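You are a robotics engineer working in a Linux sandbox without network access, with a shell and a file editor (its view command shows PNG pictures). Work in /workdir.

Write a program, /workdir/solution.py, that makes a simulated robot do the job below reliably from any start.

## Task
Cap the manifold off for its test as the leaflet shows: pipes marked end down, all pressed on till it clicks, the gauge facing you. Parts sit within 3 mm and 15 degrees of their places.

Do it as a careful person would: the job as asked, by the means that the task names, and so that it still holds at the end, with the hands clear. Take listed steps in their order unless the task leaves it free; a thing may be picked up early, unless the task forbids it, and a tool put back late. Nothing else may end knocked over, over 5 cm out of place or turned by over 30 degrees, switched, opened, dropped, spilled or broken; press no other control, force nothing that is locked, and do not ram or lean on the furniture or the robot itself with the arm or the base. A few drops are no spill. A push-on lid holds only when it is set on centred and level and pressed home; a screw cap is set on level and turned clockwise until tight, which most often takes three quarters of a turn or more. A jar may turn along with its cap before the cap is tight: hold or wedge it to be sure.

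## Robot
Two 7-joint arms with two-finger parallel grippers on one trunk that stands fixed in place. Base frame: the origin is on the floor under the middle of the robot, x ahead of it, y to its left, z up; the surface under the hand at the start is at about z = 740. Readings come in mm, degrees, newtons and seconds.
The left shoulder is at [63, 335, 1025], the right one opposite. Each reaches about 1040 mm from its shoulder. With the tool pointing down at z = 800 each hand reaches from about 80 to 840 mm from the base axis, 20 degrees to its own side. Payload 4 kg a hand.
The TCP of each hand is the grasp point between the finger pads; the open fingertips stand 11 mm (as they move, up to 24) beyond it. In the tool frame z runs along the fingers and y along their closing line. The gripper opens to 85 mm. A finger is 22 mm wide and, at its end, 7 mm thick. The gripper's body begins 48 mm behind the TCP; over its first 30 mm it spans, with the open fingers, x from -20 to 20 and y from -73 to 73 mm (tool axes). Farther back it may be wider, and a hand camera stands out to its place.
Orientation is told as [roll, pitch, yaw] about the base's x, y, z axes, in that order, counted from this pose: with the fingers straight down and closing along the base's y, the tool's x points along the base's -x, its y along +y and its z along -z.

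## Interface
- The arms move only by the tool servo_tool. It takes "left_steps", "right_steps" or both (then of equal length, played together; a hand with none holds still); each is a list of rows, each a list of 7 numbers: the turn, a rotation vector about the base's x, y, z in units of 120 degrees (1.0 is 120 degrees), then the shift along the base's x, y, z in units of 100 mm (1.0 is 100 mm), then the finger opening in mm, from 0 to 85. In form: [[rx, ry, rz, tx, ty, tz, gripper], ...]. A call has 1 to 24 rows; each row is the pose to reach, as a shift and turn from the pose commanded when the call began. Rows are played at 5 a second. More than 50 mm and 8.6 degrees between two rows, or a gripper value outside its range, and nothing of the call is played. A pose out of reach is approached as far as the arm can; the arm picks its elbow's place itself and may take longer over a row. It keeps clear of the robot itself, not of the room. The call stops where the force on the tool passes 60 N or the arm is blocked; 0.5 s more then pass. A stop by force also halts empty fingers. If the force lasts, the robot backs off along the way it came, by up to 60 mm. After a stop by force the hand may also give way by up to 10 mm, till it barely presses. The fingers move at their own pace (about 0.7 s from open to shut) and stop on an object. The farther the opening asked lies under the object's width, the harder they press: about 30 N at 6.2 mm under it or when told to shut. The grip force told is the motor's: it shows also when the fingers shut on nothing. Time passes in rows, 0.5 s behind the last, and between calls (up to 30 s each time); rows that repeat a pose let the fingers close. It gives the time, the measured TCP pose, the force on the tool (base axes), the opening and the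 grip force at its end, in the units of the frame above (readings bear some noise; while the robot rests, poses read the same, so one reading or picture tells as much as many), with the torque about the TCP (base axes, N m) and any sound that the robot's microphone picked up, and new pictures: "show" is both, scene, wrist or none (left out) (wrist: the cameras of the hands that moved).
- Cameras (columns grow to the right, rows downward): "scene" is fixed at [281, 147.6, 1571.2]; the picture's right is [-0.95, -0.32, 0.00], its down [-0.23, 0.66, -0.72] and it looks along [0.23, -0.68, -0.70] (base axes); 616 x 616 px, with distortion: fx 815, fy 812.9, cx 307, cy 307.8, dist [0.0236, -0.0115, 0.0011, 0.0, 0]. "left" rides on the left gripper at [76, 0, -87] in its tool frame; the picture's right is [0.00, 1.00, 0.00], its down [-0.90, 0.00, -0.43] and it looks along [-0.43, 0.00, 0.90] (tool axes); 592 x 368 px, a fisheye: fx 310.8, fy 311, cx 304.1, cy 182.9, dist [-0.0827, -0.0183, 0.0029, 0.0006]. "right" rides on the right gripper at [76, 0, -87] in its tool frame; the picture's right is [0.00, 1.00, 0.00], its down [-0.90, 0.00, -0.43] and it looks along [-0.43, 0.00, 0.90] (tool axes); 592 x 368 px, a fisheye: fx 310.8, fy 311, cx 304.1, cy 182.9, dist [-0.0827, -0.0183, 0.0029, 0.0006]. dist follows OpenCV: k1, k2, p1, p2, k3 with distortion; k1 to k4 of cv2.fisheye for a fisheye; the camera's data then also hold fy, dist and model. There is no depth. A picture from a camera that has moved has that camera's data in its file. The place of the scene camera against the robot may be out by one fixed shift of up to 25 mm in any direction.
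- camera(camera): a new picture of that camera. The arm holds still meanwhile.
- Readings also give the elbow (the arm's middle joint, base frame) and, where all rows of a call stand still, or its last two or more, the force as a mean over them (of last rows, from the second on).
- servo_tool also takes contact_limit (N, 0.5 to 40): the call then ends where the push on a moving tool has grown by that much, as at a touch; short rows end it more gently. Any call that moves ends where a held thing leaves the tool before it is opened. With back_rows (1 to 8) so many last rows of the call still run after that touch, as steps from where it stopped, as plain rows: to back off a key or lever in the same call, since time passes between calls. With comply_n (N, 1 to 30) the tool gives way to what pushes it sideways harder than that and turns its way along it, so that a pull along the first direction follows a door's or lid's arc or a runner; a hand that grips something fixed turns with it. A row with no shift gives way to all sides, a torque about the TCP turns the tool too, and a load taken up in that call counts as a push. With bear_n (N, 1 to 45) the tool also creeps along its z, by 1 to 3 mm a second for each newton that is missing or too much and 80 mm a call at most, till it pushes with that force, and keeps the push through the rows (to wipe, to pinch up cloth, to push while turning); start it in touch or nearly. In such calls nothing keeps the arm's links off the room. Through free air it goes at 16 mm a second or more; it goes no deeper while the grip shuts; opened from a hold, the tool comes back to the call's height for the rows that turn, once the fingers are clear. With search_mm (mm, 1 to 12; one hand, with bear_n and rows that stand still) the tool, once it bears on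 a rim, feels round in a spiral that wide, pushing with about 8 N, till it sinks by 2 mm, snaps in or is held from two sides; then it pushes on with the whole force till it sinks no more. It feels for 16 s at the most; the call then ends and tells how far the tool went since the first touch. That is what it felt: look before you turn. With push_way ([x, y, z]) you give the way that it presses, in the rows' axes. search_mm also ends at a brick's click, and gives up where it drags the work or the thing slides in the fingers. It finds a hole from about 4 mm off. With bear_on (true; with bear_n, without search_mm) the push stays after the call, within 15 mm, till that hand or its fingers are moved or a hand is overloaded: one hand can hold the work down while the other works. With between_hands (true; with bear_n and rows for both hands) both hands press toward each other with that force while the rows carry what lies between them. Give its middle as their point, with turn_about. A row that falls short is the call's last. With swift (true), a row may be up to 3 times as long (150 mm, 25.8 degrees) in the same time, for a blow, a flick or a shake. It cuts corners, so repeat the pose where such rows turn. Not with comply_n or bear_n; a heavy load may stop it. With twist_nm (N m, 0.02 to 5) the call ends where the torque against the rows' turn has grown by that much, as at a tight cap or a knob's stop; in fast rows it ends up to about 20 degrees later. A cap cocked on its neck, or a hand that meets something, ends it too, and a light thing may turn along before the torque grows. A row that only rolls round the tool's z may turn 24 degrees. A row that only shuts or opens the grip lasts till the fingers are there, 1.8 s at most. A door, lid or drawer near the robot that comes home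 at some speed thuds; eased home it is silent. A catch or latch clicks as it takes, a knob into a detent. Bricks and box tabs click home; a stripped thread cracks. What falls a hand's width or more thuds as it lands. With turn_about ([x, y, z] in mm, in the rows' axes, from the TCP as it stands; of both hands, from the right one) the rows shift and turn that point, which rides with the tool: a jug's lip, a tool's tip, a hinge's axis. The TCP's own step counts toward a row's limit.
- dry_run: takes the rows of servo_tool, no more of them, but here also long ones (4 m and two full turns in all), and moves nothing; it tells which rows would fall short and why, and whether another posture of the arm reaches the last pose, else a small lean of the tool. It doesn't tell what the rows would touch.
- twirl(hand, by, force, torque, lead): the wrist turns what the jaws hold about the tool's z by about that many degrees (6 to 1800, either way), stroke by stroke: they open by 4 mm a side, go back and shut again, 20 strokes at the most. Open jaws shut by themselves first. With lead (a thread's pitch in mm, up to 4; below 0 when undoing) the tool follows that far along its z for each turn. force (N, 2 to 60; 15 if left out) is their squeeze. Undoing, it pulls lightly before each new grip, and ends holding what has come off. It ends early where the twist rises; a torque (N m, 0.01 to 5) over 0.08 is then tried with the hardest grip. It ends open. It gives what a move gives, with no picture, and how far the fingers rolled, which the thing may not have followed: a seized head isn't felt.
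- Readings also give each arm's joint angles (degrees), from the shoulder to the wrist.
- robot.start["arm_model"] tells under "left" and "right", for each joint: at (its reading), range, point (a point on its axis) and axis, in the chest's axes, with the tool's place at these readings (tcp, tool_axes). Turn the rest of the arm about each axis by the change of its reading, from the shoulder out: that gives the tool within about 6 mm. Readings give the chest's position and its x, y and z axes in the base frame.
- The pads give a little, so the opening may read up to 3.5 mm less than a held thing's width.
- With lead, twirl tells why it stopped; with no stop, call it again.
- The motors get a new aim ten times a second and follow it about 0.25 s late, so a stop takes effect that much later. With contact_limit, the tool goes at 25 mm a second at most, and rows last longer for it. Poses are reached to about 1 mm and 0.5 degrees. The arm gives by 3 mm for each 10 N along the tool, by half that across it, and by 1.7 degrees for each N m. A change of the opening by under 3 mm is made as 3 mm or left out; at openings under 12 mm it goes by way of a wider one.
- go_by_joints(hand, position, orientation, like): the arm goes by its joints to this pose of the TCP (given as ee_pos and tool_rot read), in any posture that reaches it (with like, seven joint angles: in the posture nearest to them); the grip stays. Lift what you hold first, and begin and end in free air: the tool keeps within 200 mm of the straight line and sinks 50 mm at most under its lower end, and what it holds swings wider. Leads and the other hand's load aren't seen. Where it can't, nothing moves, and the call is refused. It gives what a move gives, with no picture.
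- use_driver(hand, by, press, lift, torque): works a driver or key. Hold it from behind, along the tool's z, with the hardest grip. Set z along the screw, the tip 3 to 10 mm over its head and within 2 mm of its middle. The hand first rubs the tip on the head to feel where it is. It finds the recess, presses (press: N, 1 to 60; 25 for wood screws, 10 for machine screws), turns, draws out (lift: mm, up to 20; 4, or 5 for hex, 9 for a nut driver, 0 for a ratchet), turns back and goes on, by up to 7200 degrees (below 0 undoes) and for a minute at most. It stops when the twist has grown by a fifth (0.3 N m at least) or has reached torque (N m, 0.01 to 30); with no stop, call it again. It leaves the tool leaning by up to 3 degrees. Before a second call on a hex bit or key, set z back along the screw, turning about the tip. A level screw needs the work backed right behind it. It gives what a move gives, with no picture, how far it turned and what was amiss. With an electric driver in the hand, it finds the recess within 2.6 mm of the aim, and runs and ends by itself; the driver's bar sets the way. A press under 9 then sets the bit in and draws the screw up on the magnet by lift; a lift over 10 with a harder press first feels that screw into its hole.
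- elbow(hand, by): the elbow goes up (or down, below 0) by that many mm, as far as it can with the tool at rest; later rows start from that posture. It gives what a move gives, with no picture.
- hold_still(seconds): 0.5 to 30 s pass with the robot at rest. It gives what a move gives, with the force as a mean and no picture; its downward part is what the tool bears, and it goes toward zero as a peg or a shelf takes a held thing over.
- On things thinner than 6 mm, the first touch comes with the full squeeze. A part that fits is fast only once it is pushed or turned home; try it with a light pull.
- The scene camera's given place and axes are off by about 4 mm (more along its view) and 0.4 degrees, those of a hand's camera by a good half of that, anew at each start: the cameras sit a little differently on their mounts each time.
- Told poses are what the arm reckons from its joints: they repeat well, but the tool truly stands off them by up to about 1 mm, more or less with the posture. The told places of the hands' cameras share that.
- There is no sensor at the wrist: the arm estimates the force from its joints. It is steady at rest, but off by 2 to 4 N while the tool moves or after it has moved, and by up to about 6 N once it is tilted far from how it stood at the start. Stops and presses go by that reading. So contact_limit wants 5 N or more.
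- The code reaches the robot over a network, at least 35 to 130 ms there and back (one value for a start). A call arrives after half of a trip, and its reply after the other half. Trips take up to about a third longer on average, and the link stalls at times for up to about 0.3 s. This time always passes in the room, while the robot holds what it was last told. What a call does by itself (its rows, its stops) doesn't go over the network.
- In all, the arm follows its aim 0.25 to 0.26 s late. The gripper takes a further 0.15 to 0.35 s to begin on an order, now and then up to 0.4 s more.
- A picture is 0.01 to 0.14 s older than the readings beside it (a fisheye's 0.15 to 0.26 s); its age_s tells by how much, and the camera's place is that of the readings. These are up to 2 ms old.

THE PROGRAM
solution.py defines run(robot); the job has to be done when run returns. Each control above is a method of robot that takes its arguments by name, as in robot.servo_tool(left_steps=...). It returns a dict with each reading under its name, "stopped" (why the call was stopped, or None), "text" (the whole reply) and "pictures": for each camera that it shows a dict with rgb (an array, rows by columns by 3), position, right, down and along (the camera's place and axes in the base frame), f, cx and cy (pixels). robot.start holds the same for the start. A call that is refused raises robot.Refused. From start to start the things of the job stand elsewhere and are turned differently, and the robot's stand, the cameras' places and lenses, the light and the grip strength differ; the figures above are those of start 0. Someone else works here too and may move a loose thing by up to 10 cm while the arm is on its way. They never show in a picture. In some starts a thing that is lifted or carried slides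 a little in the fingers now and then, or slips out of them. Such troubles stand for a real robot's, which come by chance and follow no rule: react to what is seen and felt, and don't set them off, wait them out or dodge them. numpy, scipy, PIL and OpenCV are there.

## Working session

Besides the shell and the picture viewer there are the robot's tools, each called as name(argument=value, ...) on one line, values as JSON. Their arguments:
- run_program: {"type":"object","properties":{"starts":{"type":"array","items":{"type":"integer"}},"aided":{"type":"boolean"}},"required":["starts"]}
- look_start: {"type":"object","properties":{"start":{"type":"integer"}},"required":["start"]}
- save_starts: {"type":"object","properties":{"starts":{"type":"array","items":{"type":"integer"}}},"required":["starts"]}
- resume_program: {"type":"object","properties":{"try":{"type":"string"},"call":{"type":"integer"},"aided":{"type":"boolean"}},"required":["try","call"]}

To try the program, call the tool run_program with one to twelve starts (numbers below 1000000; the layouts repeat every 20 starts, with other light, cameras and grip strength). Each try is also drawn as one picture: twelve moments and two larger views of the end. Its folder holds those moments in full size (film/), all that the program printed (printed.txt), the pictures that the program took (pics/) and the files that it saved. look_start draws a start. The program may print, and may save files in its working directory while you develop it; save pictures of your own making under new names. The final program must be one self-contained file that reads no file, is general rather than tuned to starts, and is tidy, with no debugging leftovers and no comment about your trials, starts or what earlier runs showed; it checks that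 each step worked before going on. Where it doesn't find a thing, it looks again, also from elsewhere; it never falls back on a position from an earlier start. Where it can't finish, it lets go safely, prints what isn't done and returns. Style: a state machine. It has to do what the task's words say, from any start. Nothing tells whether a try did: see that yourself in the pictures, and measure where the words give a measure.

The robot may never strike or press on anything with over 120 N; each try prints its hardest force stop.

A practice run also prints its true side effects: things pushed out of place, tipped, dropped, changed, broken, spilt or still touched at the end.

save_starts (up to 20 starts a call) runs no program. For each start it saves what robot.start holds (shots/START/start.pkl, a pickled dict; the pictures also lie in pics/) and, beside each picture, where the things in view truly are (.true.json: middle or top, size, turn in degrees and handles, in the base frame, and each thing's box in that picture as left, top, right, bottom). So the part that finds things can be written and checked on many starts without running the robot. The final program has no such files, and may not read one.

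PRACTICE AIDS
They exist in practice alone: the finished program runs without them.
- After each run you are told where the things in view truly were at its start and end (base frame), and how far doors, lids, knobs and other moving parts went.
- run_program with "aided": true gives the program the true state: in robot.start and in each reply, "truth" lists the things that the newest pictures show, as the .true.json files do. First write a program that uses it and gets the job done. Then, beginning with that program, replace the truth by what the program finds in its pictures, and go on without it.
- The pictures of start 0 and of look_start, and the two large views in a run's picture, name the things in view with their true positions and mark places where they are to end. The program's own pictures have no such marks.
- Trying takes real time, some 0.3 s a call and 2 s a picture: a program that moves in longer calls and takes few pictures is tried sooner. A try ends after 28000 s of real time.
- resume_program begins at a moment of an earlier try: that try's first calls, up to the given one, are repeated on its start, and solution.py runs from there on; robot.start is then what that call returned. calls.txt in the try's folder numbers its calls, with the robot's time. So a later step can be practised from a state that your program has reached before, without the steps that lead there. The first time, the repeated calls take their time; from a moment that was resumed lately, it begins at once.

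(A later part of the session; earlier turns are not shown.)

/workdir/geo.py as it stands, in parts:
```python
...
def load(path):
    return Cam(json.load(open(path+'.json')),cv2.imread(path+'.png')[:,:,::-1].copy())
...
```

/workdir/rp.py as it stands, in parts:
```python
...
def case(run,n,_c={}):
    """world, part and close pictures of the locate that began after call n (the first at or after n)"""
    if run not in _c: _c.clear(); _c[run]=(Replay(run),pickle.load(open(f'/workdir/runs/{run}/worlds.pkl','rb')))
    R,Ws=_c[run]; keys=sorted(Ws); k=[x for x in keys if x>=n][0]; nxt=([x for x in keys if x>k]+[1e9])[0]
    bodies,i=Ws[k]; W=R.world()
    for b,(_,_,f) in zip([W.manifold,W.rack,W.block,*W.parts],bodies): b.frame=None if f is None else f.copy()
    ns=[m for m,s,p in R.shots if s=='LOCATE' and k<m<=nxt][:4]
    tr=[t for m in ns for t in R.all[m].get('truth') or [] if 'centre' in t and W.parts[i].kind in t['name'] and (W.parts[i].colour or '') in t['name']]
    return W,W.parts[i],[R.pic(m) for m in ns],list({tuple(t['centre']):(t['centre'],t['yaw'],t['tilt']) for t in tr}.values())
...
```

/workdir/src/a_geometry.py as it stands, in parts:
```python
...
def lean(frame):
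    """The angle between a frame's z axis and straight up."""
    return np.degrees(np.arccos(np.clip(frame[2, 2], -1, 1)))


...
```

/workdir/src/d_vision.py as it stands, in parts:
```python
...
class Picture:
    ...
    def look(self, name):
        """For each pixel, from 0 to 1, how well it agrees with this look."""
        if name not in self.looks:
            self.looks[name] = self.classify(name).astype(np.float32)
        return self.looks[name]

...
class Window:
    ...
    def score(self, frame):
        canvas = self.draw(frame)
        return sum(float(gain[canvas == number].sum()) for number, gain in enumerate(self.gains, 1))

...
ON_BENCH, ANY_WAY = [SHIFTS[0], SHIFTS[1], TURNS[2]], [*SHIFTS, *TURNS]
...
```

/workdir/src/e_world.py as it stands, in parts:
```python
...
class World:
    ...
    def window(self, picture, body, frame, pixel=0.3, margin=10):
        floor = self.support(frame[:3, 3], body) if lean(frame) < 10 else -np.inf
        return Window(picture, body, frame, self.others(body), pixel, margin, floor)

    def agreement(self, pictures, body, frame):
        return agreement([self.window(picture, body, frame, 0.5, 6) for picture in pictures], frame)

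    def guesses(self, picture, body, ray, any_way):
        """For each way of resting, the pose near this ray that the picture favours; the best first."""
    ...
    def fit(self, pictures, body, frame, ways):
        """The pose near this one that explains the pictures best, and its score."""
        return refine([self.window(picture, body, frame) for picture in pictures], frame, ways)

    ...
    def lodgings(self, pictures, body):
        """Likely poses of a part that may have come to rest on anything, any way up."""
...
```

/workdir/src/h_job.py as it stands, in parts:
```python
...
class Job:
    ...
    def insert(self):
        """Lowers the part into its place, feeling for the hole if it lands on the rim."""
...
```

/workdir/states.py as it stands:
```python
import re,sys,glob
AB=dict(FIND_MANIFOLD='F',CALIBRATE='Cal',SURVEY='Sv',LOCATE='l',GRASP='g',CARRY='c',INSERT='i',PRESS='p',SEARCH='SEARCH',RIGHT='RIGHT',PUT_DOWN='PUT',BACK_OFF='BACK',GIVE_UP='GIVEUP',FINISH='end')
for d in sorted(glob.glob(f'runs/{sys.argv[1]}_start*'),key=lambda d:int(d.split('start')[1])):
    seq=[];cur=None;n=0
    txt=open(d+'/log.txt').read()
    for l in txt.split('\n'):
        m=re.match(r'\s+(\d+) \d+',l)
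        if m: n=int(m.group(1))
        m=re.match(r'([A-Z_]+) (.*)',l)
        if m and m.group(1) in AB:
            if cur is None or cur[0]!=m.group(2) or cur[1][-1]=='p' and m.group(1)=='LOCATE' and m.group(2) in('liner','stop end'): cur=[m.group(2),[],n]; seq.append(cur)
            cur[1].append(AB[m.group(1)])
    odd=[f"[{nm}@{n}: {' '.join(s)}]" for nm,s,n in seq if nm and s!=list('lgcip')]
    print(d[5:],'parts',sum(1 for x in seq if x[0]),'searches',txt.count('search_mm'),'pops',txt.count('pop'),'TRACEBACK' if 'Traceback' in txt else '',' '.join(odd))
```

run_program(starts=[20,21,24,25,27,29,30,32,33,35])

```text
start 20: the program ran to its end; ended at 560 s after 319 calls; force stops 0; side effects: none; picture: runs/018_start20/film.png
truly, at the start (base frame, mm): white pipe liner middle [507.0, -334.0, 757.0], turned 90.0 degrees; white pipe liner middle [559.0, -334.0, 757.0], turned 90.0 degrees; white pipe liner middle [611.0, -334.0, 757.0], turned 90.0 degrees; white pipe liner middle [663.0, -334.0, 757.0], turned 90.0 degrees; red valve handle middle [382.0, -640.0, 750.0], turned -107.0 degrees; red pipe tail middle [559.0, -286.0, 789.0], turned 90.0 degrees; push-fit stop end middle [436.0, -474.0, 754.0], turned 123.0 degrees; yellow valve handle middle [451.0, -535.0, 750.0], turned -93.0 degrees; yellow pipe tail middle [663.0, -286.0, 789.0], turned 90.0 degrees; push-fit stop end middle [478.0, -399.0, 754.0], turned 81.0 degrees; green valve handle middle [425.0, -687.0, 750.0], turned -98.0 degrees; green pipe tail middle [507.0, -286.0, 789.0], turned 90.0 degrees; push-fit stop end middle [510.0, -508.0, 754.0], turned 100.0 degrees; blue valve handle middle [449.0, -633.0, 750.0], turned -77.0 degrees; blue pipe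 tail middle [611.0, -286.0, 789.0], turned 90.0 degrees; push-fit stop end middle [511.0, -568.0, 754.0], turned 72.0 degrees
truly, at the end (base frame, mm): white pipe liner middle [633.0, -542.0, 871.0], turned 88.0 degrees; white pipe liner middle [633.0, -653.0, 871.0], turned 90.0 degrees; white pipe liner middle [633.0, -598.0, 871.0], turned 92.0 degrees; white pipe liner middle [633.0, -488.0, 871.0], turned 91.0 degrees; red valve handle middle [583.0, -488.0, 812.0], turned -89.0 degrees; red pipe tail middle [633.0, -488.0, 839.0], turned 90.0 degrees; push-fit stop end middle [633.0, -543.0, 873.0], turned 122.0 degrees; yellow valve handle middle [583.0, -543.0, 812.0], turned -90.0 degrees; yellow pipe tail middle [633.0, -543.0, 839.0], turned 89.0 degrees; push-fit stop end middle [633.0, -488.0, 873.0], turned 82.0 degrees; green valve handle middle [583.0, -598.0, 812.0], turned -90.0 degrees; green pipe tail middle [633.0, -598.0, 839.0], turned 90.0 degrees; push-fit stop end middle [633.0, -598.0, 873.0], turned 99.0 degrees; blue valve handle middle [583.0, -653.0, 812.0], turned -90.0 degrees; blue pipe tail middle [633.0, -653.0, 839.0], turned 90.0 degrees; push-fit stop end middle [633.0, -653.0, 874.0], turned 72.0 degrees
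The manifold is capped off.

start 21: the program ran to its end; ended at 665 s after 357 calls; force stops 0; side effects: none; picture: runs/018_start21/film.png
truly, at the start (base frame, mm): white pipe liner middle [507.0, -334.0, 757.0], turned 90.0 degrees; white pipe liner middle [559.0, -334.0, 757.0], turned 90.0 degrees; white pipe liner middle [611.0, -334.0, 757.0], turned 90.0 degrees; white pipe liner middle [663.0, -334.0, 757.0], turned 90.0 degrees; red valve handle middle [408.0, -693.0, 750.0], turned -89.0 degrees; red pipe tail middle [559.0, -286.0, 789.0], turned 90.0 degrees; push-fit stop end middle [397.0, -457.0, 754.0], turned 65.0 degrees; yellow valve handle middle [490.0, -614.0, 750.0], turned -99.0 degrees; yellow pipe tail middle [663.0, -286.0, 789.0], turned 90.0 degrees; push-fit stop end middle [412.0, -565.0, 754.0], turned 119.0 degrees; green valve handle middle [385.0, -648.0, 750.0], turned -67.0 degrees; green pipe tail middle [507.0, -286.0, 789.0], turned 90.0 degrees; push-fit stop end middle [477.0, -487.0, 754.0], turned 92.0 degrees; blue valve handle middle [515.0, -728.0, 750.0], turned -61.0 degrees; blue pipe tail middle [611.0, -286.0, 789.0], turned 90.0 degrees; push-fit stop end middle [478.0, -560.0, 754.0], turned 73.0 degrees
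truly, at the end (base frame, mm): white pipe liner middle [633.0, -543.0, 871.0], turned 90.0 degrees; white pipe liner middle [633.0, -653.0, 871.0], turned 97.0 degrees; white pipe liner middle [633.0, -598.0, 871.0], turned 91.0 degrees; white pipe liner middle [633.0, -488.0, 871.0], turned 86.0 degrees; red valve handle middle [583.0, -488.0, 812.0], turned -90.0 degrees; red pipe tail middle [633.0, -488.0, 839.0], turned 91.0 degrees; push-fit stop end middle [633.0, -488.0, 873.0], turned 63.0 degrees; yellow valve handle middle [583.0, -543.0, 812.0], turned -90.0 degrees; yellow pipe tail middle [633.0, -543.0, 839.0], turned 90.0 degrees; push-fit stop end middle [633.0, -543.0, 873.0], turned 119.0 degrees; green valve handle middle [583.0, -598.0, 812.0], turned -90.0 degrees; green pipe tail middle [633.0, -598.0, 839.0], turned 90.0 degrees; push-fit stop end middle [633.0, -598.0, 873.0], turned 91.0 degrees; blue valve handle middle [583.0, -653.0, 812.0], turned -90.0 degrees; blue pipe tail middle [633.0, -653.0, 839.0], turned 90.0 degrees; push-fit stop end middle [633.0, -653.0, 874.0], turned 73.0 degrees
The manifold is capped off.

start 24: the program ran to its end; ended at 574 s after 305 calls; force stops 0; side effects: none; picture: runs/018_start24/film.png
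truly, at the start (base frame, mm): white pipe liner middle [507.0, -334.0, 757.0], turned 90.0 degrees; white pipe liner middle [559.0, -334.0, 757.0], turned 90.0 degrees; white pipe liner middle [611.0, -334.0, 757.0], turned 90.0 degrees; white pipe liner middle [663.0, -334.0, 757.0], turned 90.0 degrees; red valve handle middle [491.0, -720.0, 750.0], turned -97.0 degrees; red pipe tail middle [559.0, -286.0, 789.0], turned 90.0 degrees; push-fit stop end middle [417.0, -483.0, 754.0], turned 67.0 degrees; yellow valve handle middle [440.0, -618.0, 750.0], turned -118.0 degrees; yellow pipe tail middle [663.0, -286.0, 789.0], turned 90.0 degrees; push-fit stop end middle [414.0, -540.0, 754.0], turned 79.0 degrees; green valve handle middle [581.0, -837.0, 750.0], turned -56.0 degrees; green pipe tail middle [507.0, -286.0, 789.0], turned 90.0 degrees; push-fit stop end middle [507.0, -430.0, 754.0], turned 102.0 degrees; blue valve handle middle [474.0, -532.0, 750.0], turned -50.0 degrees; blue pipe tail middle [611.0, -286.0, 789.0], turned 90.0 degrees; push-fit stop end middle [483.0, -479.0, 754.0], turned 87.0 degrees
truly, at the end (base frame, mm): white pipe liner middle [633.0, -543.0, 871.0], turned 89.0 degrees; white pipe liner middle [633.0, -653.0, 871.0], turned 96.0 degrees; white pipe liner middle [633.0, -598.0, 871.0], turned 90.0 degrees; white pipe liner middle [633.0, -488.0, 871.0], turned 90.0 degrees; red valve handle middle [583.0, -488.0, 812.0], turned -90.0 degrees; red pipe tail middle [633.0, -488.0, 839.0], turned 90.0 degrees; push-fit stop end middle [633.0, -488.0, 874.0], turned 65.0 degrees; yellow valve handle middle [583.0, -543.0, 812.0], turned -90.0 degrees; yellow pipe tail middle [633.0, -543.0, 839.0], turned 90.0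 degrees; push-fit stop end middle [633.0, -543.0, 874.0], turned 80.0 degrees; green valve handle middle [583.0, -598.0, 812.0], turned -90.0 degrees; green pipe tail middle [633.0, -598.0, 839.0], turned 90.0 degrees; push-fit stop end middle [633.0, -598.0, 873.0], turned 102.0 degrees; blue valve handle middle [583.0, -653.0, 812.0], turned -90.0 degrees; blue pipe tail middle [633.0, -653.0, 839.0], turned 90.0 degrees; push-fit stop end middle [633.0, -653.0, 873.0], turned 90.0 degrees
The manifold is capped off.

start 25: the program ran to its end; ended at 673 s after 369 calls; force stops 0; side effects: none; picture: runs/018_start25/film.png
truly, at the start (base frame, mm): white pipe liner middle [507.0, -334.0, 757.0], turned 90.0 degrees; white pipe liner middle [559.0, -334.0, 757.0], turned 90.0 degrees; white pipe liner middle [611.0, -334.0, 757.0], turned 90.0 degrees; white pipe liner middle [663.0, -334.0, 757.0], turned 90.0 degrees; red valve handle middle [377.0, -608.0, 750.0], turned -115.0 degrees; red pipe tail middle [559.0, -286.0, 789.0], turned 90.0 degrees; push-fit stop end middle [427.0, -490.0, 754.0], turned 67.0 degrees; yellow valve handle middle [465.0, -608.0, 750.0], turned -97.0 degrees; yellow pipe tail middle [663.0, -286.0, 789.0], turned 90.0 degrees; push-fit stop end middle [503.0, -398.0, 754.0], turned 88.0 degrees; green valve handle middle [600.0, -830.0, 750.0], turned -113.0 degrees; green pipe tail middle [507.0, -286.0, 789.0], turned 90.0 degrees; push-fit stop end middle [494.0, -475.0, 754.0], turned 93.0 degrees; blue valve handle middle [486.0, -660.0, 750.0], turned -42.0 degrees; blue pipe tail middle [611.0, -286.0, 789.0], turned 90.0 degrees; push-fit stop end middle [465.0, -551.0, 754.0], turned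 97.0 degrees
truly, at the end (base frame, mm): white pipe liner middle [633.0, -543.0, 871.0], turned 90.0 degrees; white pipe liner middle [633.0, -653.0, 871.0], turned 90.0 degrees; white pipe liner middle [633.0, -598.0, 871.0], turned 91.0 degrees; white pipe liner middle [633.0, -487.0, 871.0], turned 90.0 degrees; red valve handle middle [583.0, -488.0, 812.0], turned -90.0 degrees; red pipe tail middle [633.0, -488.0, 839.0], turned 90.0 degrees; push-fit stop end middle [633.0, -543.0, 874.0], turned 65.0 degrees; yellow valve handle middle [583.0, -543.0, 812.0], turned -90.0 degrees; yellow pipe tail middle [633.0, -543.0, 839.0], turned 90.0 degrees; push-fit stop end middle [633.0, -487.0, 874.0], turned 90.0 degrees; green valve handle middle [583.0, -598.0, 812.0], turned 90.0 degrees; green pipe tail middle [633.0, -598.0, 839.0], turned 90.0 degrees; push-fit stop end middle [633.0, -653.0, 873.0], turned 93.0 degrees; blue valve handle middle [583.0, -653.0, 812.0], turned -90.0 degrees; blue pipe tail middle [633.0, -653.0, 839.0], turned 90.0 degrees; push-fit stop end middle [633.0, -598.0, 874.0], turned 95.0 degrees
The manifold is capped off.

start 27: the program ran to its end; ended at 1247 s after 588 calls; force stops 0; side effects: none; picture: runs/018_start27/film.png
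truly, at the start (base frame, mm): white pipe liner middle [507.0, -334.0, 757.0], turned 90.0 degrees; white pipe liner middle [559.0, -334.0, 757.0], turned 90.0 degrees; white pipe liner middle [611.0, -334.0, 757.0], turned 90.0 degrees; white pipe liner middle [663.0, -334.0, 757.0], turned 90.0 degrees; red valve handle middle [419.0, -703.0, 750.0], turned -136.0 degrees; red pipe tail middle [559.0, -286.0, 789.0], turned 90.0 degrees; push-fit stop end middle [487.0, -406.0, 754.0], turned 127.0 degrees; yellow valve handle middle [435.0, -559.0, 750.0], turned -71.0 degrees; yellow pipe tail middle [663.0, -286.0, 789.0], turned 90.0 degrees; push-fit stop end middle [435.0, -471.0, 754.0], turned 85.0 degrees; green valve handle middle [571.0, -829.0, 750.0], turned -107.0 degrees; green pipe tail middle [507.0, -286.0, 789.0], turned 90.0 degrees; push-fit stop end middle [490.0, -509.0, 754.0], turned 70.0 degrees; blue valve handle middle [492.0, -646.0, 750.0], turned -72.0 degrees; blue pipe tail middle [611.0, -286.0, 789.0], turned 90.0 degrees; push-fit stop end middle [493.0, -563.0, 754.0], turned 72.0 degrees
truly, at the end (base frame, mm): white pipe liner middle [398.0, -569.0, 747.0], turned 148.0 degrees; white pipe liner middle [633.0, -653.0, 871.0], turned 97.0 degrees; white pipe liner middle [633.0, -598.0, 871.0], turned 88.0 degrees; white pipe liner middle [663.0, -334.0, 757.0], turned 90.0 degrees; red valve handle middle [583.0, -488.0, 812.0], turned -90.0 degrees; red pipe tail middle [633.0, -488.0, 839.0], turned 90.0 degrees; push-fit stop end middle [487.0, -406.0, 754.0], turned 127.0 degrees; yellow valve handle middle [583.0, -543.0, 812.0], turned -90.0 degrees; yellow pipe tail middle [633.0, -543.0, 839.0], turned 90.0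 degrees; push-fit stop end middle [435.0, -471.0, 754.0], turned 85.0 degrees; green valve handle middle [583.0, -598.0, 812.0], turned 90.0 degrees; green pipe tail middle [633.0, -598.0, 839.0], turned 90.0 degrees; push-fit stop end middle [490.0, -509.0, 754.0], turned 70.0 degrees; blue valve handle middle [583.0, -653.0, 812.0], turned -90.0 degrees; blue pipe tail middle [633.0, -653.0, 839.0], turned 93.0 degrees; push-fit stop end middle [493.0, -563.0, 754.0], turned 72.0 degrees
carry: The part has left the fingers. 
Not done: liner, liner, stop end, stop end, stop end, stop end, gauge

start 29: the program ran to its end; ended at 583 s after 328 calls; force stops 0; side effects: none; picture: runs/018_start29/film.png
truly, at the start (base frame, mm): white pipe liner middle [507.0, -334.0, 757.0], turned 90.0 degrees; white pipe liner middle [559.0, -334.0, 757.0], turned 90.0 degrees; white pipe liner middle [611.0, -334.0, 757.0], turned 90.0 degrees; white pipe liner middle [663.0, -334.0, 757.0], turned 90.0 degrees; red valve handle middle [464.0, -713.0, 750.0], turned -129.0 degrees; red pipe tail middle [559.0, -286.0, 789.0], turned 90.0 degrees; push-fit stop end middle [514.0, -394.0, 754.0], turned 108.0 degrees; yellow valve handle middle [505.0, -617.0, 750.0], turned -111.0 degrees; yellow pipe tail middle [663.0, -286.0, 789.0], turned 90.0 degrees; push-fit stop end middle [468.0, -424.0, 754.0], turned 90.0 degrees; green valve handle middle [424.0, -649.0, 750.0], turned -118.0 degrees; green pipe tail middle [507.0, -286.0, 789.0], turned 90.0 degrees; push-fit stop end middle [472.0, -496.0, 754.0], turned 83.0 degrees; blue valve handle middle [498.0, -661.0, 750.0], turned -84.0 degrees; blue pipe tail middle [611.0, -286.0,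 789.0], turned 90.0 degrees; push-fit stop end middle [477.0, -549.0, 754.0], turned 116.0 degrees
truly, at the end (base frame, mm): white pipe liner middle [633.0, -543.0, 871.0], turned 88.0 degrees; white pipe liner middle [633.0, -653.0, 871.0], turned 90.0 degrees; red valve handle middle [583.0, -488.0, 812.0], turned -90.0 degrees; red pipe tail middle [633.0, -488.0, 839.0], turned 90.0 degrees; push-fit stop end middle [634.0, -543.0, 874.0], turned 108.0 degrees; yellow valve handle middle [583.0, -543.0, 812.0], turned -90.0 degrees; yellow pipe tail middle [633.0, -543.0, 839.0], turned 90.0 degrees; push-fit stop end middle [633.0, -487.0, 874.0], turned 90.0 degrees; green valve handle middle [583.0, -598.0, 812.0], turned -90.0 degrees; green pipe tail middle [633.0, -598.0, 839.0], turned 90.0 degrees; push-fit stop end middle [634.0, -598.0, 874.0], turned 85.0 degrees; blue valve handle middle [583.0, -653.0, 812.0], turned -89.0 degrees; blue pipe tail middle [633.0, -653.0, 839.0], turned 90.0 degrees; push-fit stop end middle [633.0, -653.0, 873.0], turned 117.0 degrees; pressure gauge middle [583.0, -432.0, 838.0], turned -90.0 degrees; brown abrasive block middle [495.0, 55.0, 755.0], turned -90.0 degrees
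The manifold is capped off.

start 30: the program ran to its end; ended at 566 s after 317 calls; force stops 0; side effects: none; picture: runs/018_start30/film.png
truly, at the start (base frame, mm): white pipe liner middle [507.0, -334.0, 757.0], turned 90.0 degrees; white pipe liner middle [559.0, -334.0, 757.0], turned 90.0 degrees; white pipe liner middle [611.0, -334.0, 757.0], turned 90.0 degrees; white pipe liner middle [663.0, -334.0, 757.0], turned 70.0 degrees; red valve handle middle [429.0, -689.0, 750.0], turned -92.0 degrees; red pipe tail middle [559.0, -286.0, 789.0], turned 90.0 degrees; push-fit stop end middle [434.0, -421.0, 754.0], turned 91.0 degrees; yellow valve handle middle [488.0, -607.0, 750.0], turned -91.0 degrees; yellow pipe tail middle [663.0, -286.0, 789.0], turned 90.0 degrees; push-fit stop end middle [509.0, -432.0, 754.0], turned 84.0 degrees; green valve handle middle [496.0, -695.0, 750.0], turned -97.0 degrees; green pipe tail middle [507.0, -286.0, 789.0], turned 90.0 degrees; push-fit stop end middle [439.0, -484.0, 754.0], turned 84.0 degrees; blue valve handle middle [487.0, -646.0, 750.0], turned -105.0 degrees; blue pipe tail middle [611.0, -286.0, 789.0], turned 90.0 degrees; push-fit stop end middle [492.0, -563.0, 754.0], turned 104.0 degrees
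truly, at the end (base frame, mm): white pipe liner middle [633.0, -543.0, 871.0], turned 91.0 degrees; white pipe liner middle [633.0, -653.0, 871.0], turned 94.0 degrees; red valve handle middle [583.0, -488.0, 812.0], turned -90.0 degrees; red pipe tail middle [633.0, -488.0, 839.0], turned 90.0 degrees; push-fit stop end middle [633.0, -489.0, 874.0], turned 90.0 degrees; yellow valve handle middle [583.0, -543.0, 812.0], turned -90.0 degrees; yellow pipe tail middle [633.0, -543.0, 839.0], turned 91.0 degrees; push-fit stop end middle [633.0, -598.0, 873.0], turned 86.0 degrees; green valve handle middle [583.0, -598.0, 812.0], turned -90.0 degrees; green pipe tail middle [633.0, -598.0, 839.0], turned 90.0 degrees; push-fit stop end middle [633.0, -543.0, 874.0], turned 90.0 degrees; blue valve handle middle [583.0, -653.0, 812.0], turned -90.0 degrees; blue pipe tail middle [633.0, -653.0, 839.0], turned 90.0 degrees; push-fit stop end middle [633.0, -653.0, 874.0], turned 104.0 degrees; pressure gauge middle [583.0, -432.0, 838.0], turned -91.0 degrees; brown abrasive block middle [495.0, 55.0, 755.0], turned -90.0 degrees
The manifold is capped off.

start 32: the program ran to its end; ended at 648 s after 346 calls; force stops 0; side effects: none; picture: runs/018_start32/film.png
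truly, at the start (base frame, mm): white pipe liner middle [507.0, -334.0, 757.0], turned 90.0 degrees; white pipe liner middle [559.0, -334.0, 757.0], turned 93.0 degrees; white pipe liner middle [611.0, -334.0, 757.0], turned 90.0 degrees; white pipe liner middle [663.0, -334.0, 757.0], turned 90.0 degrees; red valve handle middle [407.0, -647.0, 750.0], turned -109.0 degrees; red pipe tail middle [559.0, -286.0, 789.0], turned 90.0 degrees; push-fit stop end middle [429.0, -502.0, 754.0], turned 59.0 degrees; yellow valve handle middle [453.0, -603.0, 750.0], turned -94.0 degrees; yellow pipe tail middle [663.0, -286.0, 789.0], turned 90.0 degrees; push-fit stop end middle [515.0, -399.0, 754.0], turned 100.0 degrees; green valve handle middle [475.0, -803.0, 750.0], turned -65.0 degrees; green pipe tail middle [507.0, -286.0, 789.0], turned 90.0 degrees; push-fit stop end middle [505.0, -471.0, 754.0], turned 110.0 degrees; blue valve handle middle [425.0, -562.0, 750.0], turned -78.0 degrees; blue pipe tail middle [611.0, -286.0, 789.0], turned 90.0 degrees; push-fit stop end middle [507.0, -546.0, 754.0], turned 65.0 degrees
truly, at the end (base frame, mm): white pipe liner middle [633.0, -543.0, 871.0], turned 91.0 degrees; white pipe liner middle [633.0, -653.0, 871.0], turned 87.0 degrees; red valve handle middle [583.0, -488.0, 812.0], turned -89.0 degrees; red pipe tail middle [633.0, -488.0, 839.0], turned 90.0 degrees; push-fit stop end middle [633.0, -488.0, 873.0], turned 62.0 degrees; yellow valve handle middle [583.0, -543.0, 812.0], turned -90.0 degrees; yellow pipe tail middle [633.0, -543.0, 839.0], turned 90.0 degrees; push-fit stop end middle [633.0, -543.0, 874.0], turned 97.0 degrees; green valve handle middle [583.0, -598.0, 812.0], turned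 -89.0 degrees; green pipe tail middle [633.0, -598.0, 839.0], turned 91.0 degrees; push-fit stop end middle [634.0, -598.0, 874.0], turned 111.0 degrees; blue valve handle middle [583.0, -653.0, 812.0], turned -90.0 degrees; blue pipe tail middle [633.0, -653.0, 839.0], turned 33.0 degrees; push-fit stop end middle [634.0, -653.0, 874.0], turned 59.0 degrees; pressure gauge middle [583.0, -432.0, 838.0], turned -89.0 degrees; brown abrasive block middle [495.0, 55.0, 755.0], turned -90.0 degrees
carry: The part has left the fingers. 
The manifold is capped off.

start 33: the program ran to its end; ended at 569 s after 319 calls; force stops 0; side effects: none; picture: runs/018_start33/film.png
truly, at the start (base frame, mm): white pipe liner middle [507.0, -334.0, 757.0], turned 90.0 degrees; white pipe liner middle [559.0, -335.0, 757.0], turned 78.0 degrees; white pipe liner middle [611.0, -334.0, 757.0], turned 90.0 degrees; white pipe liner middle [663.0, -334.0, 757.0], turned 90.0 degrees; red valve handle middle [426.0, -695.0, 750.0], turned -96.0 degrees; red pipe tail middle [559.0, -286.0, 789.0], turned 90.0 degrees; push-fit stop end middle [463.0, -369.0, 754.0], turned 115.0 degrees; yellow valve handle middle [504.0, -612.0, 750.0], turned -133.0 degrees; yellow pipe tail middle [663.0, -286.0, 789.0], turned 90.0 degrees; push-fit stop end middle [422.0, -532.0, 754.0], turned 68.0 degrees; green valve handle middle [410.0, -658.0, 750.0], turned -82.0 degrees; green pipe tail middle [507.0, -286.0, 789.0], turned 90.0 degrees; push-fit stop end middle [490.0, -480.0, 754.0], turned 115.0 degrees; blue valve handle middle [406.0, -578.0, 750.0], turned -99.0 degrees; blue pipe tail middle [611.0, -286.0, 789.0], turned 90.0 degrees; push-fit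 stop end middle [474.0, -559.0, 754.0], turned 104.0 degrees
truly, at the end (base frame, mm): white pipe liner middle [633.0, -543.0, 871.0], turned 90.0 degrees; white pipe liner middle [633.0, -653.0, 871.0], turned 77.0 degrees; white pipe liner middle [633.0, -598.0, 871.0], turned 90.0 degrees; red valve handle middle [583.0, -488.0, 812.0], turned -90.0 degrees; red pipe tail middle [633.0, -488.0, 839.0], turned 90.0 degrees; push-fit stop end middle [633.0, -488.0, 874.0], turned 117.0 degrees; yellow valve handle middle [583.0, -543.0, 812.0], turned -90.0 degrees; yellow pipe tail middle [633.0, -543.0, 839.0], turned 90.0 degrees; push-fit stop end middle [633.0, -543.0, 874.0], turned 66.0 degrees; green valve handle middle [583.0, -598.0, 812.0], turned -90.0 degrees; green pipe tail middle [633.0, -598.0, 839.0], turned 90.0 degrees; push-fit stop end middle [633.0, -598.0, 874.0], turned 117.0 degrees; blue valve handle middle [583.0, -653.0, 812.0], turned -90.0 degrees; blue pipe tail middle [633.0, -653.0, 839.0], turned 90.0 degrees; push-fit stop end middle [633.0, -653.0, 873.0], turned 104.0 degrees; pressure gauge middle [583.0, -432.0, 838.0], turned -89.0 degrees
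The manifold is capped off.

start 35: the program ran to its end; ended at 568 s after 324 calls; force stops 0; side effects: none; picture: runs/018_start35/film.png
truly, at the start (base frame, mm): white pipe liner middle [507.0, -334.0, 757.0], turned 90.0 degrees; white pipe liner middle [559.0, -334.0, 757.0], turned 90.0 degrees; white pipe liner middle [611.0, -334.0, 757.0], turned 90.0 degrees; white pipe liner middle [663.0, -334.0, 757.0], turned 90.0 degrees; red valve handle middle [420.0, -622.0, 750.0], turned -123.0 degrees; red pipe tail middle [559.0, -286.0, 789.0], turned 90.0 degrees; push-fit stop end middle [483.0, -400.0, 754.0], turned 100.0 degrees; yellow valve handle middle [488.0, -613.0, 750.0], turned -120.0 degrees; yellow pipe tail middle [663.0, -286.0, 789.0], turned 90.0 degrees; push-fit stop end middle [455.0, -448.0, 754.0], turned 75.0 degrees; green valve handle middle [520.0, -799.0, 750.0], turned -106.0 degrees; green pipe tail middle [507.0, -286.0, 789.0], turned 90.0 degrees; push-fit stop end middle [440.0, -538.0, 754.0], turned 75.0 degrees; blue valve handle middle [489.0, -687.0, 750.0], turned -70.0 degrees; blue pipe tail middle [611.0, -286.0, 789.0], turned 90.0 degrees; push-fit stop end middle [504.0, -500.0, 754.0], turned 105.0 degrees
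truly, at the end (base frame, mm): white pipe liner middle [633.0, -543.0, 871.0], turned 90.0 degrees; white pipe liner middle [634.0, -653.0, 871.0], turned 90.0 degrees; white pipe liner middle [634.0, -598.0, 871.0], turned 92.0 degrees; red valve handle middle [583.0, -488.0, 812.0], turned -90.0 degrees; red pipe tail middle [633.0, -488.0, 839.0], turned 90.0 degrees; push-fit stop end middle [633.0, -488.0, 873.0], turned 99.0 degrees; yellow valve handle middle [583.0, -543.0, 812.0], turned -90.0 degrees; yellow pipe tail middle [633.0, -543.0, 839.0], turned 90.0 degrees; push-fit stop end middle [633.0, -543.0, 873.0], turned 75.0 degrees; green valve handle middle [583.0, -598.0, 812.0], turned -90.0 degrees; green pipe tail middle [633.0, -598.0, 839.0], turned 90.0 degrees; push-fit stop end middle [634.0, -598.0, 874.0], turned 75.0 degrees; blue valve handle middle [583.0, -653.0, 812.0], turned -90.0 degrees; blue pipe tail middle [633.0, -653.0, 839.0], turned 90.0 degrees; push-fit stop end middle [634.0, -653.0, 874.0], turned 107.0 degrees; pressure gauge middle [583.0, -432.0, 838.0], turned -90.0 degrees
The manifold is capped off.
```

```bash
cd /workdir; python3 states.py 018; awk '/BACK_OFF/{f=1} f' runs/018_start27/log.txt | grep -vE "^\s+[0-9]+ [0-9]+ " | cut -c1-200 | head -120
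```

```text
018_start20 parts 17 searches 2 pops 2  
018_start21 parts 17 searches 3 pops 4  [red handle@76: l g l SEARCH l l g c i p]
018_start24 parts 17 searches 2 pops 3  
018_start25 parts 17 searches 1 pops 3  [blue handle@29: l g l l g c i p] [green handle@60: l g RIGHT PUT l g c i p]
018_start27 parts 11 searches 3 pops 2  [green handle@47: l g RIGHT PUT l g c i p] [liner@224: l g c BACK SEARCH l l g RIGHT PUT l SEARCH l SEARCH l SEARCH l SEARCH l SEARCH l SEARCH l SEARCH l SEARCH l SEARCH l SEARCH l SEARCH l SEARCH l SEARCH l SEARCH l SEARCH l SEARCH l SEARCH l SEARCH l SEARCH SEARCH l SEARCH l SEARCH l SEARCH l SEARCH l l l GIVEUP end]
018_start29 parts 17 searches 1 pops 3  
018_start30 parts 17 searches 3 pops 3  
018_start32 parts 17 searches 2 pops 3  [blue pipe@89: l g c BACK SEARCH l l g RIGHT PUT l g c i p]
018_start33 parts 17 searches 1 pops 0  
018_start35 parts 17 searches 1 pops 3  
BACK_OFF liner
SEARCH liner
  at [563.7, -427.1, 770.7] lean 0.0 hd 0.0 -> locate
LOCATE liner
  agree examine [0.91, 0.55, 0.0] [561.7, -367.0, 745.7]
  TRUTH []
  at [561.7, -367.0, 745.7] lean 89.8 hd -79.5 -> choose
  cpu 4.4
LOCATE liner
  agree examine [0.96, 0.58, 0.01] [561.5, -368.3, 747.3]
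  TRUTH []
  at [561.5, -368.3, 747.3] lean 85.0 hd -98.2 -> grasp
  cpu 5.0
GRASP liner
RIGHT liner
  in hand [-8.0, -0.0, 21.1]
PUT_DOWN liner
LOCATE liner
  agree examine [0.61, 0.16, 0.05] [487.5, -515.1, 775.2]
  TRUTH []
  at [405.3, -574.1, 746.9] lean 85.2 hd 150.4 -> search
  cpu 4.1
SEARCH liner
  at [405.3, -574.1, 746.9] lean 0.0 hd 0.0 -> locate
LOCATE liner
  agree examine [0.63, 0.02, 0.04] [487.5, -515.8, 775.2]
  TRUTH []
  at [405.3, -574.1, 746.9] lean 0.0 hd 0.0 -> search
  cpu 4.5
SEARCH liner
  at [484.9, -476.4, 747.3] lean 85.0 hd -20.0 -> locate
  cpu 3.4
LOCATE liner
  agree examine [0.61, 0.58, 0.0] [396.9, -569.6, 747.9]
  TRUTH []
  at [484.9, -476.4, 747.3] lean 85.0 hd -20.0 -> search
  cpu 4.9
SEARCH liner
  at [186.3, -324.9, 752.2] lean 0.0 hd 0.0 -> locate
  cpu 2.3
LOCATE liner
    318 dry right hand would fall short: row 7, 8 (row 7: joint 4, 7 at its end (1 is at the shoulder); short by 17.0 mm and 0.0 degrees; another posture of the a
  TRUTH []
  at [186.3, -324.9, 752.2] lean 0.0 hd 0.0 -> search
SEARCH liner
  at [184.3, -421.8, 747.3] lean 85.0 hd 4.0 -> locate
LOCATE liner
  agree examine [1.0, 0.1, 0.02] [171.6, -401.3, 752.2]
  TRUTH []
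  at [184.3, -421.8, 747.3] lean 85.0 hd 4.0 -> search
SEARCH liner
  at [186.2, -534.2, 752.2] lean 0.0 hd -3.5 -> locate
  cpu 3.8
LOCATE liner
  agree examine [0.97, 0.03, 0.03] [144.4, -544.9, 752.2]
  TRUTH []
  at [186.2, -534.2, 752.2] lean 0.0 hd -3.5 -> search
  cpu 3.7
SEARCH liner
  at [618.6, -378.7, 747.3] lean 85.0 hd -88.5 -> locate
  cpu 3.1
LOCATE liner
  agree examine [0.0, 0.0, 1.0] [587.9, -406.7, 758.2]
  TRUTH []
  at [618.6, -378.7, 747.3] lean 85.0 hd -88.5 -> search
  cpu 5.0
SEARCH liner
  at [333.2, -780.3, 747.3] lean 85.0 hd 41.0 -> locate
  cpu 2.9
LOCATE liner
  agree examine [1.0, 0.0, 0.0] [359.5, -781.2, 747.3]
  TRUTH []
  at [333.2, -780.3, 747.3] lean 85.0 hd 41.0 -> search
  cpu 4.7
SEARCH liner
  at [570.6, 51.2, 747.3] lean 85.0 hd 40.5 -> locate
  cpu 3.1
LOCATE liner
  agree examine [1.0, 0.53, 0.27] [574.4, 34.8, 747.3]
  TRUTH []
  at [570.6, 51.2, 747.3] lean 85.0 hd 40.5 -> search
  cpu 4.6
SEARCH liner
  at [637.0, 37.3, 747.3] lean 85.0 hd 35.5 -> locate
LOCATE liner
  agree examine [1.0, 0.18, 0.08] [631.4, 45.7, 752.2]
  TRUTH []
  at [637.0, 37.3, 747.3] lean 85.0 hd 35.5 -> search
  cpu 4.5
SEARCH liner
  at [727.4, 118.5, 747.3] lean 85.0 hd 22.0 -> locate
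  cpu 2.8
LOCATE liner
  agree examine [1.0, 0.85, 0.35] [747.9, 116.0, 747.3]
  TRUTH []
  at [727.4, 118.5, 747.3] lean 85.0 hd 22.0 -> search
SEARCH liner
  at [629.9, 239.7, 747.3] lean 85.0 hd 11.0 -> locate
  cpu 3.0
LOCATE liner
  agree examine [1.0, 0.91, 0.23] [725.6, 243.7, 755.9]
  TRUTH []
  at [629.9, 239.7, 747.3] lean 85.0 hd 11.0 -> search
SEARCH liner
  at [728.0, 243.4, 747.3] lean 85.0 hd 23.0 -> locate
LOCATE liner
  agree examine [1.0, 0.77, 0.22] [738.3, 249.6, 747.3]
  TRUTH []
  at [728.0, 243.4, 747.3] lean 85.0 hd 23.0 -> search
SEARCH liner
  at [706.8, -631.1, 747.3] lean 85.0 hd -22.5 -> locate
LOCATE liner
  agree examine [1.0, 0.02, 0.02] [719.3, -635.7, 752.2]
  TRUTH []
  at [706.8, -631.1, 747.3] lean 85.0 hd -22.5 -> search
  cpu 3.5
SEARCH liner
  at [682.1, -548.0, 747.3] lean 85.0 hd 73.5 -> locate
LOCATE liner
  agree examine [0.85, 0.0, 0.0] [718.7, -529.5, 752.2]
```

View /workdir/runs/018_start27/film.png

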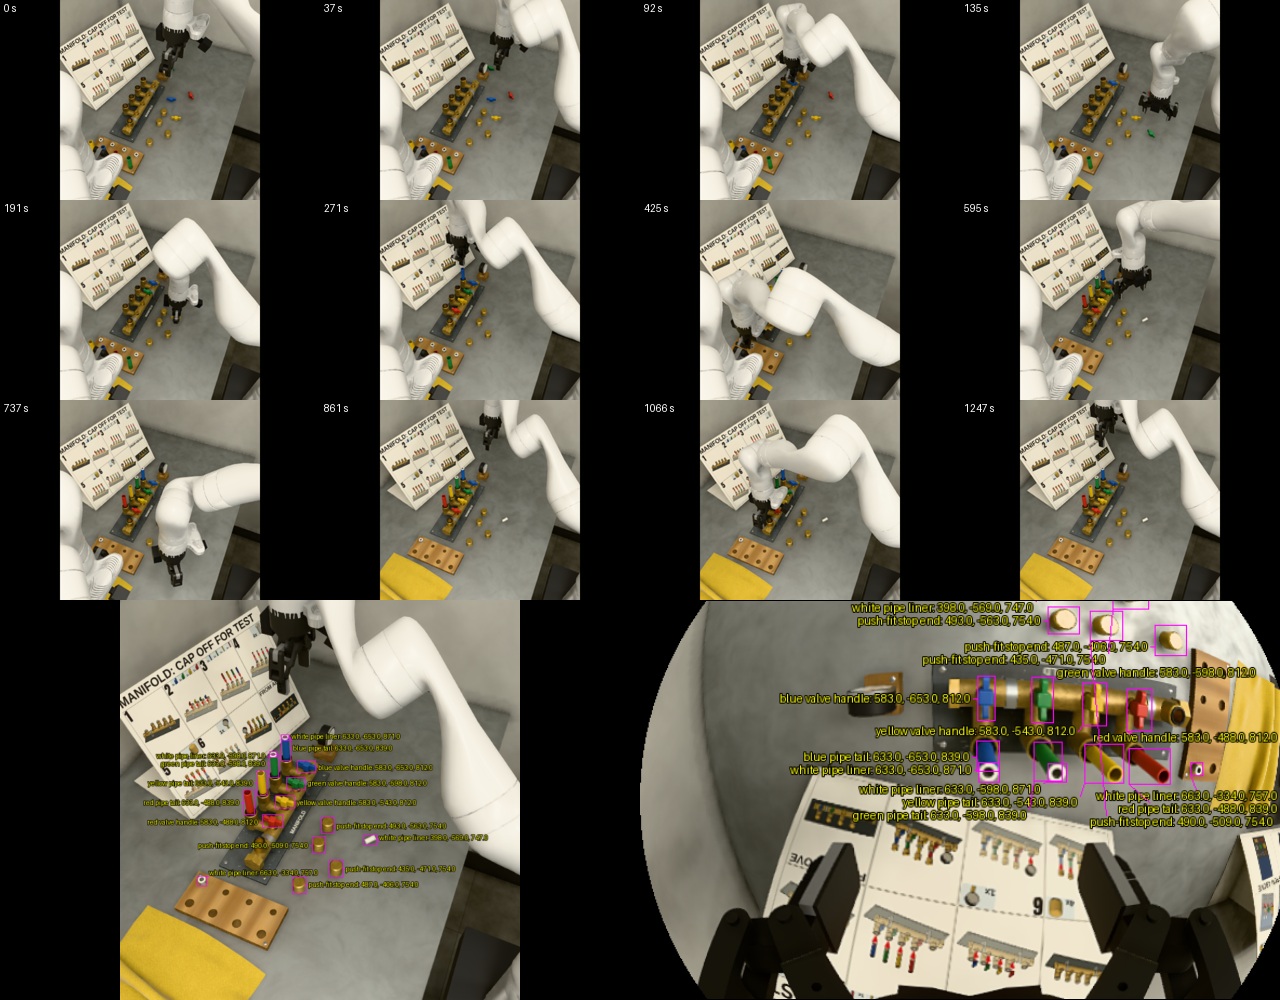

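```bash
cd /workdir; grep -n -A7 "PUT_DOWN liner" runs/018_start27/log.txt | cut -c1-140; cat > /tmp/l1.py <<'E'
import sys; sys.path.insert(0,'/workdir')
from rp import *
run='018_start27'
Ws=pickle.load(open(f'/workdir/runs/{run}/worlds.pkl','rb')); print(sorted(Ws)[:8])
k=int(sys.argv[1])
W,part,P,tr=case(run,k)
rows=[np.hstack([np.clip(p.rgb,0,255).astype(np.uint8), np.repeat((p.look('white')*255).astype(np.uint8)[...,None],3,2)]) for p in P]
print([p.brightness for p in P],part.position)
cv2.imwrite('/workdir/v/l1.png',np.vstack(rows)[...,::-1])
E
python3 /tmp/l1.py 275
```

```text
356:PUT_DOWN liner
357-    260 19  [412.3, -560.1, 820.4] [-3.4, 14.1, -24.6] F [-1.0, 3.0, 2.0] w 22.3 t 520.1  
358-    261 5  [403.7, -570.8, 781.4] [-4.9, 14.6, -30.9] F [1.0, 1.0, 3.0] w 22.3 t 521.8  
359-    262 4 contact_limit=6 [404.1, -571.2, 769.2] [-5.0, 14.6, -30.9] F [-2.0, 2.0, 5.0] w 22.3 t 523.2  
360-    263 2  [404.1, -571.3, 768.1] [-5.0, 14.6, -30.9] F [-0.0, 2.0, 2.0] w 35.3 t 524.6  
361-    264 2  [410.0, -572.5, 790.8] [-5.0, 14.6, -30.9] F [1.0, 1.0, 2.0] w 35.3 t 525.7  
362-LOCATE liner
363-    266 11 show=wrist [457.5, -573.7, 830.1] [0.3, -0.3, 0.5] F [-1.0, -1.0, 2.0] w 85.2 t 528.8  
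[61, 235, 243, 264, 272, 297, 317, 320]
[np.float64(137.33333333333334), np.float64(137.33333333333334), np.float64(137.33333333333334), np.float64(137.33333333333334)] [ 484.90295559 -476.38677958  747.29762956]
```

```bash
cd /workdir; python3 /tmp/l1.py 264
```

```text
[61, 235, 243, 264, 272, 297, 317, 320]
[np.float64(137.33333333333334), np.float64(137.33333333333334), np.float64(137.33333333333334), np.float64(137.33333333333334)] [ 405.29401109 -574.05404309  746.86811536]
```

View /workdir/v/l1.png

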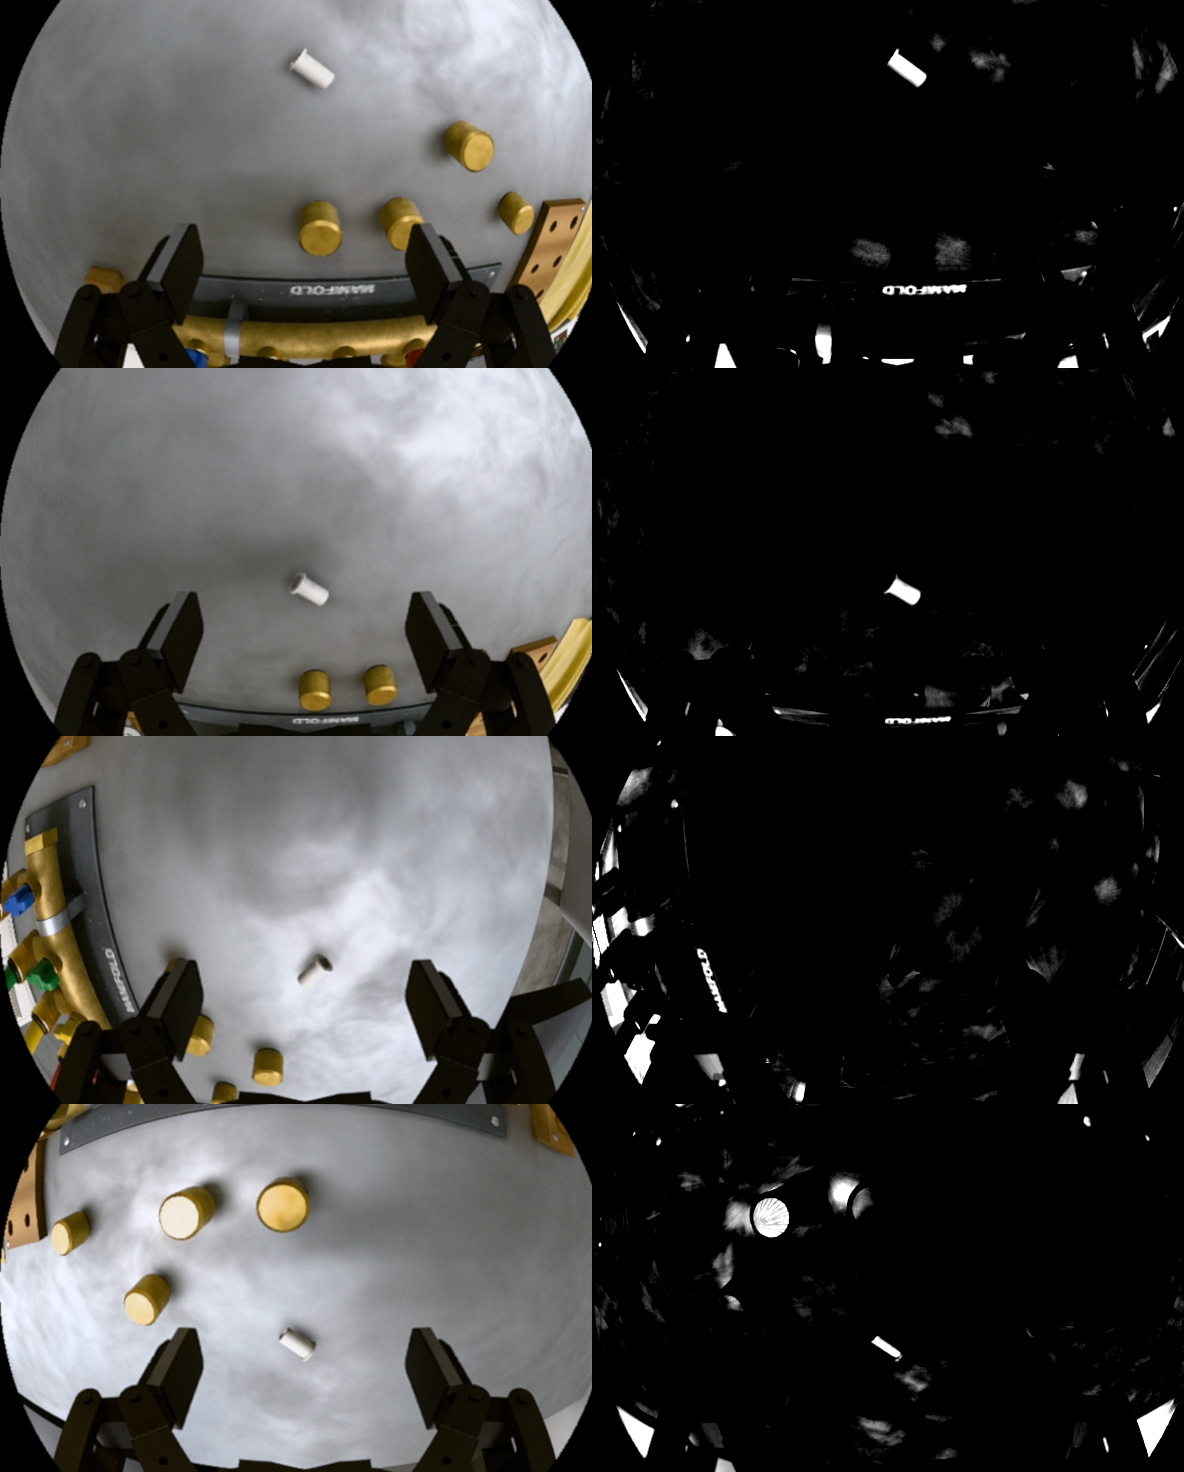

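```bash
cd /workdir; cat > /tmp/l2.py <<'E'
import sys; sys.path.insert(0,'/workdir')
from rp import *
W,part,P,tr=case('018_start27',264)
ray=part.position-P[0].eye
def show(t,f,s): print(t,f[:3,3].round(1),round(lean(f)),round(s),[round(W.window(p,part,f).score(f)) for p in P],W.agreement(P,part,f))
for g in W.guesses(P[0],part,ray,True):
    f,s=W.fit(P,part,g,ON_BENCH); show('guess',f,s)
for g in [part.frame,*W.lodgings(P,part)]:
    f,s=W.fit(P,part,g,ANY_WAY); show('free',f,s)
E
python3 /tmp/l2.py
```

```text
guess [ 397.8 -568.4  747.3] 85 -1651 [1027, 1015, -2932, -798] Agreement(seen=np.float64(1.0), match=np.float64(0.4262603116537983), spill=np.float64(0.005528333571714324))
guess [ 397.6 -568.9  747.3] 85 -1400 [1024, 1167, -2908, -723] Agreement(seen=np.float64(1.0), match=np.float64(0.4352402110319121), spill=np.float64(0.005116427617295297))
guess [ 403.6 -568.1  752.2] 180 -2511 [-250, -218, -1121, -1002] Agreement(seen=np.float64(1.0), match=np.float64(0.2839512611420228), spill=np.float64(0.09504458706301472))
guess [ 399.5 -568.5  752.2] 0 -3167 [-564, -770, -1442, -411] Agreement(seen=np.float64(1.0), match=np.float64(0.30861175224133786), spill=np.float64(0.07577335614804155))
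free [ 397.7 -568.1  748.9] 87 -1255 [999, 1162, -2888, -730] Agreement(seen=np.float64(1.0), match=np.float64(0.4346495030928498), spill=np.float64(0.00547487625378363))
free [ 487.5 -515.1  775.2] 32 329 [-104, -224, 0, 634] Agreement(seen=np.float64(0.6086419505141388), match=np.float64(0.1587609358824016), spill=np.float64(0.04368358374248638))
free [ 490.2 -518.8  777.2] 35 275 [-12, -250, 0, 526] Agreement(seen=np.float64(0.6494732221246707), match=np.float64(0.19116652783730048), spill=np.float64(0.04209873724727259))
free [ 485.3 -512.3  764.7] 34 0 [0, 0, 0, 0] Agreement(seen=0, match=0, spill=1)
free [ 483.3 -508.1  754.7] 35 0 [0, 0, 0, 0] Agreement(seen=0, match=0, spill=1)
```

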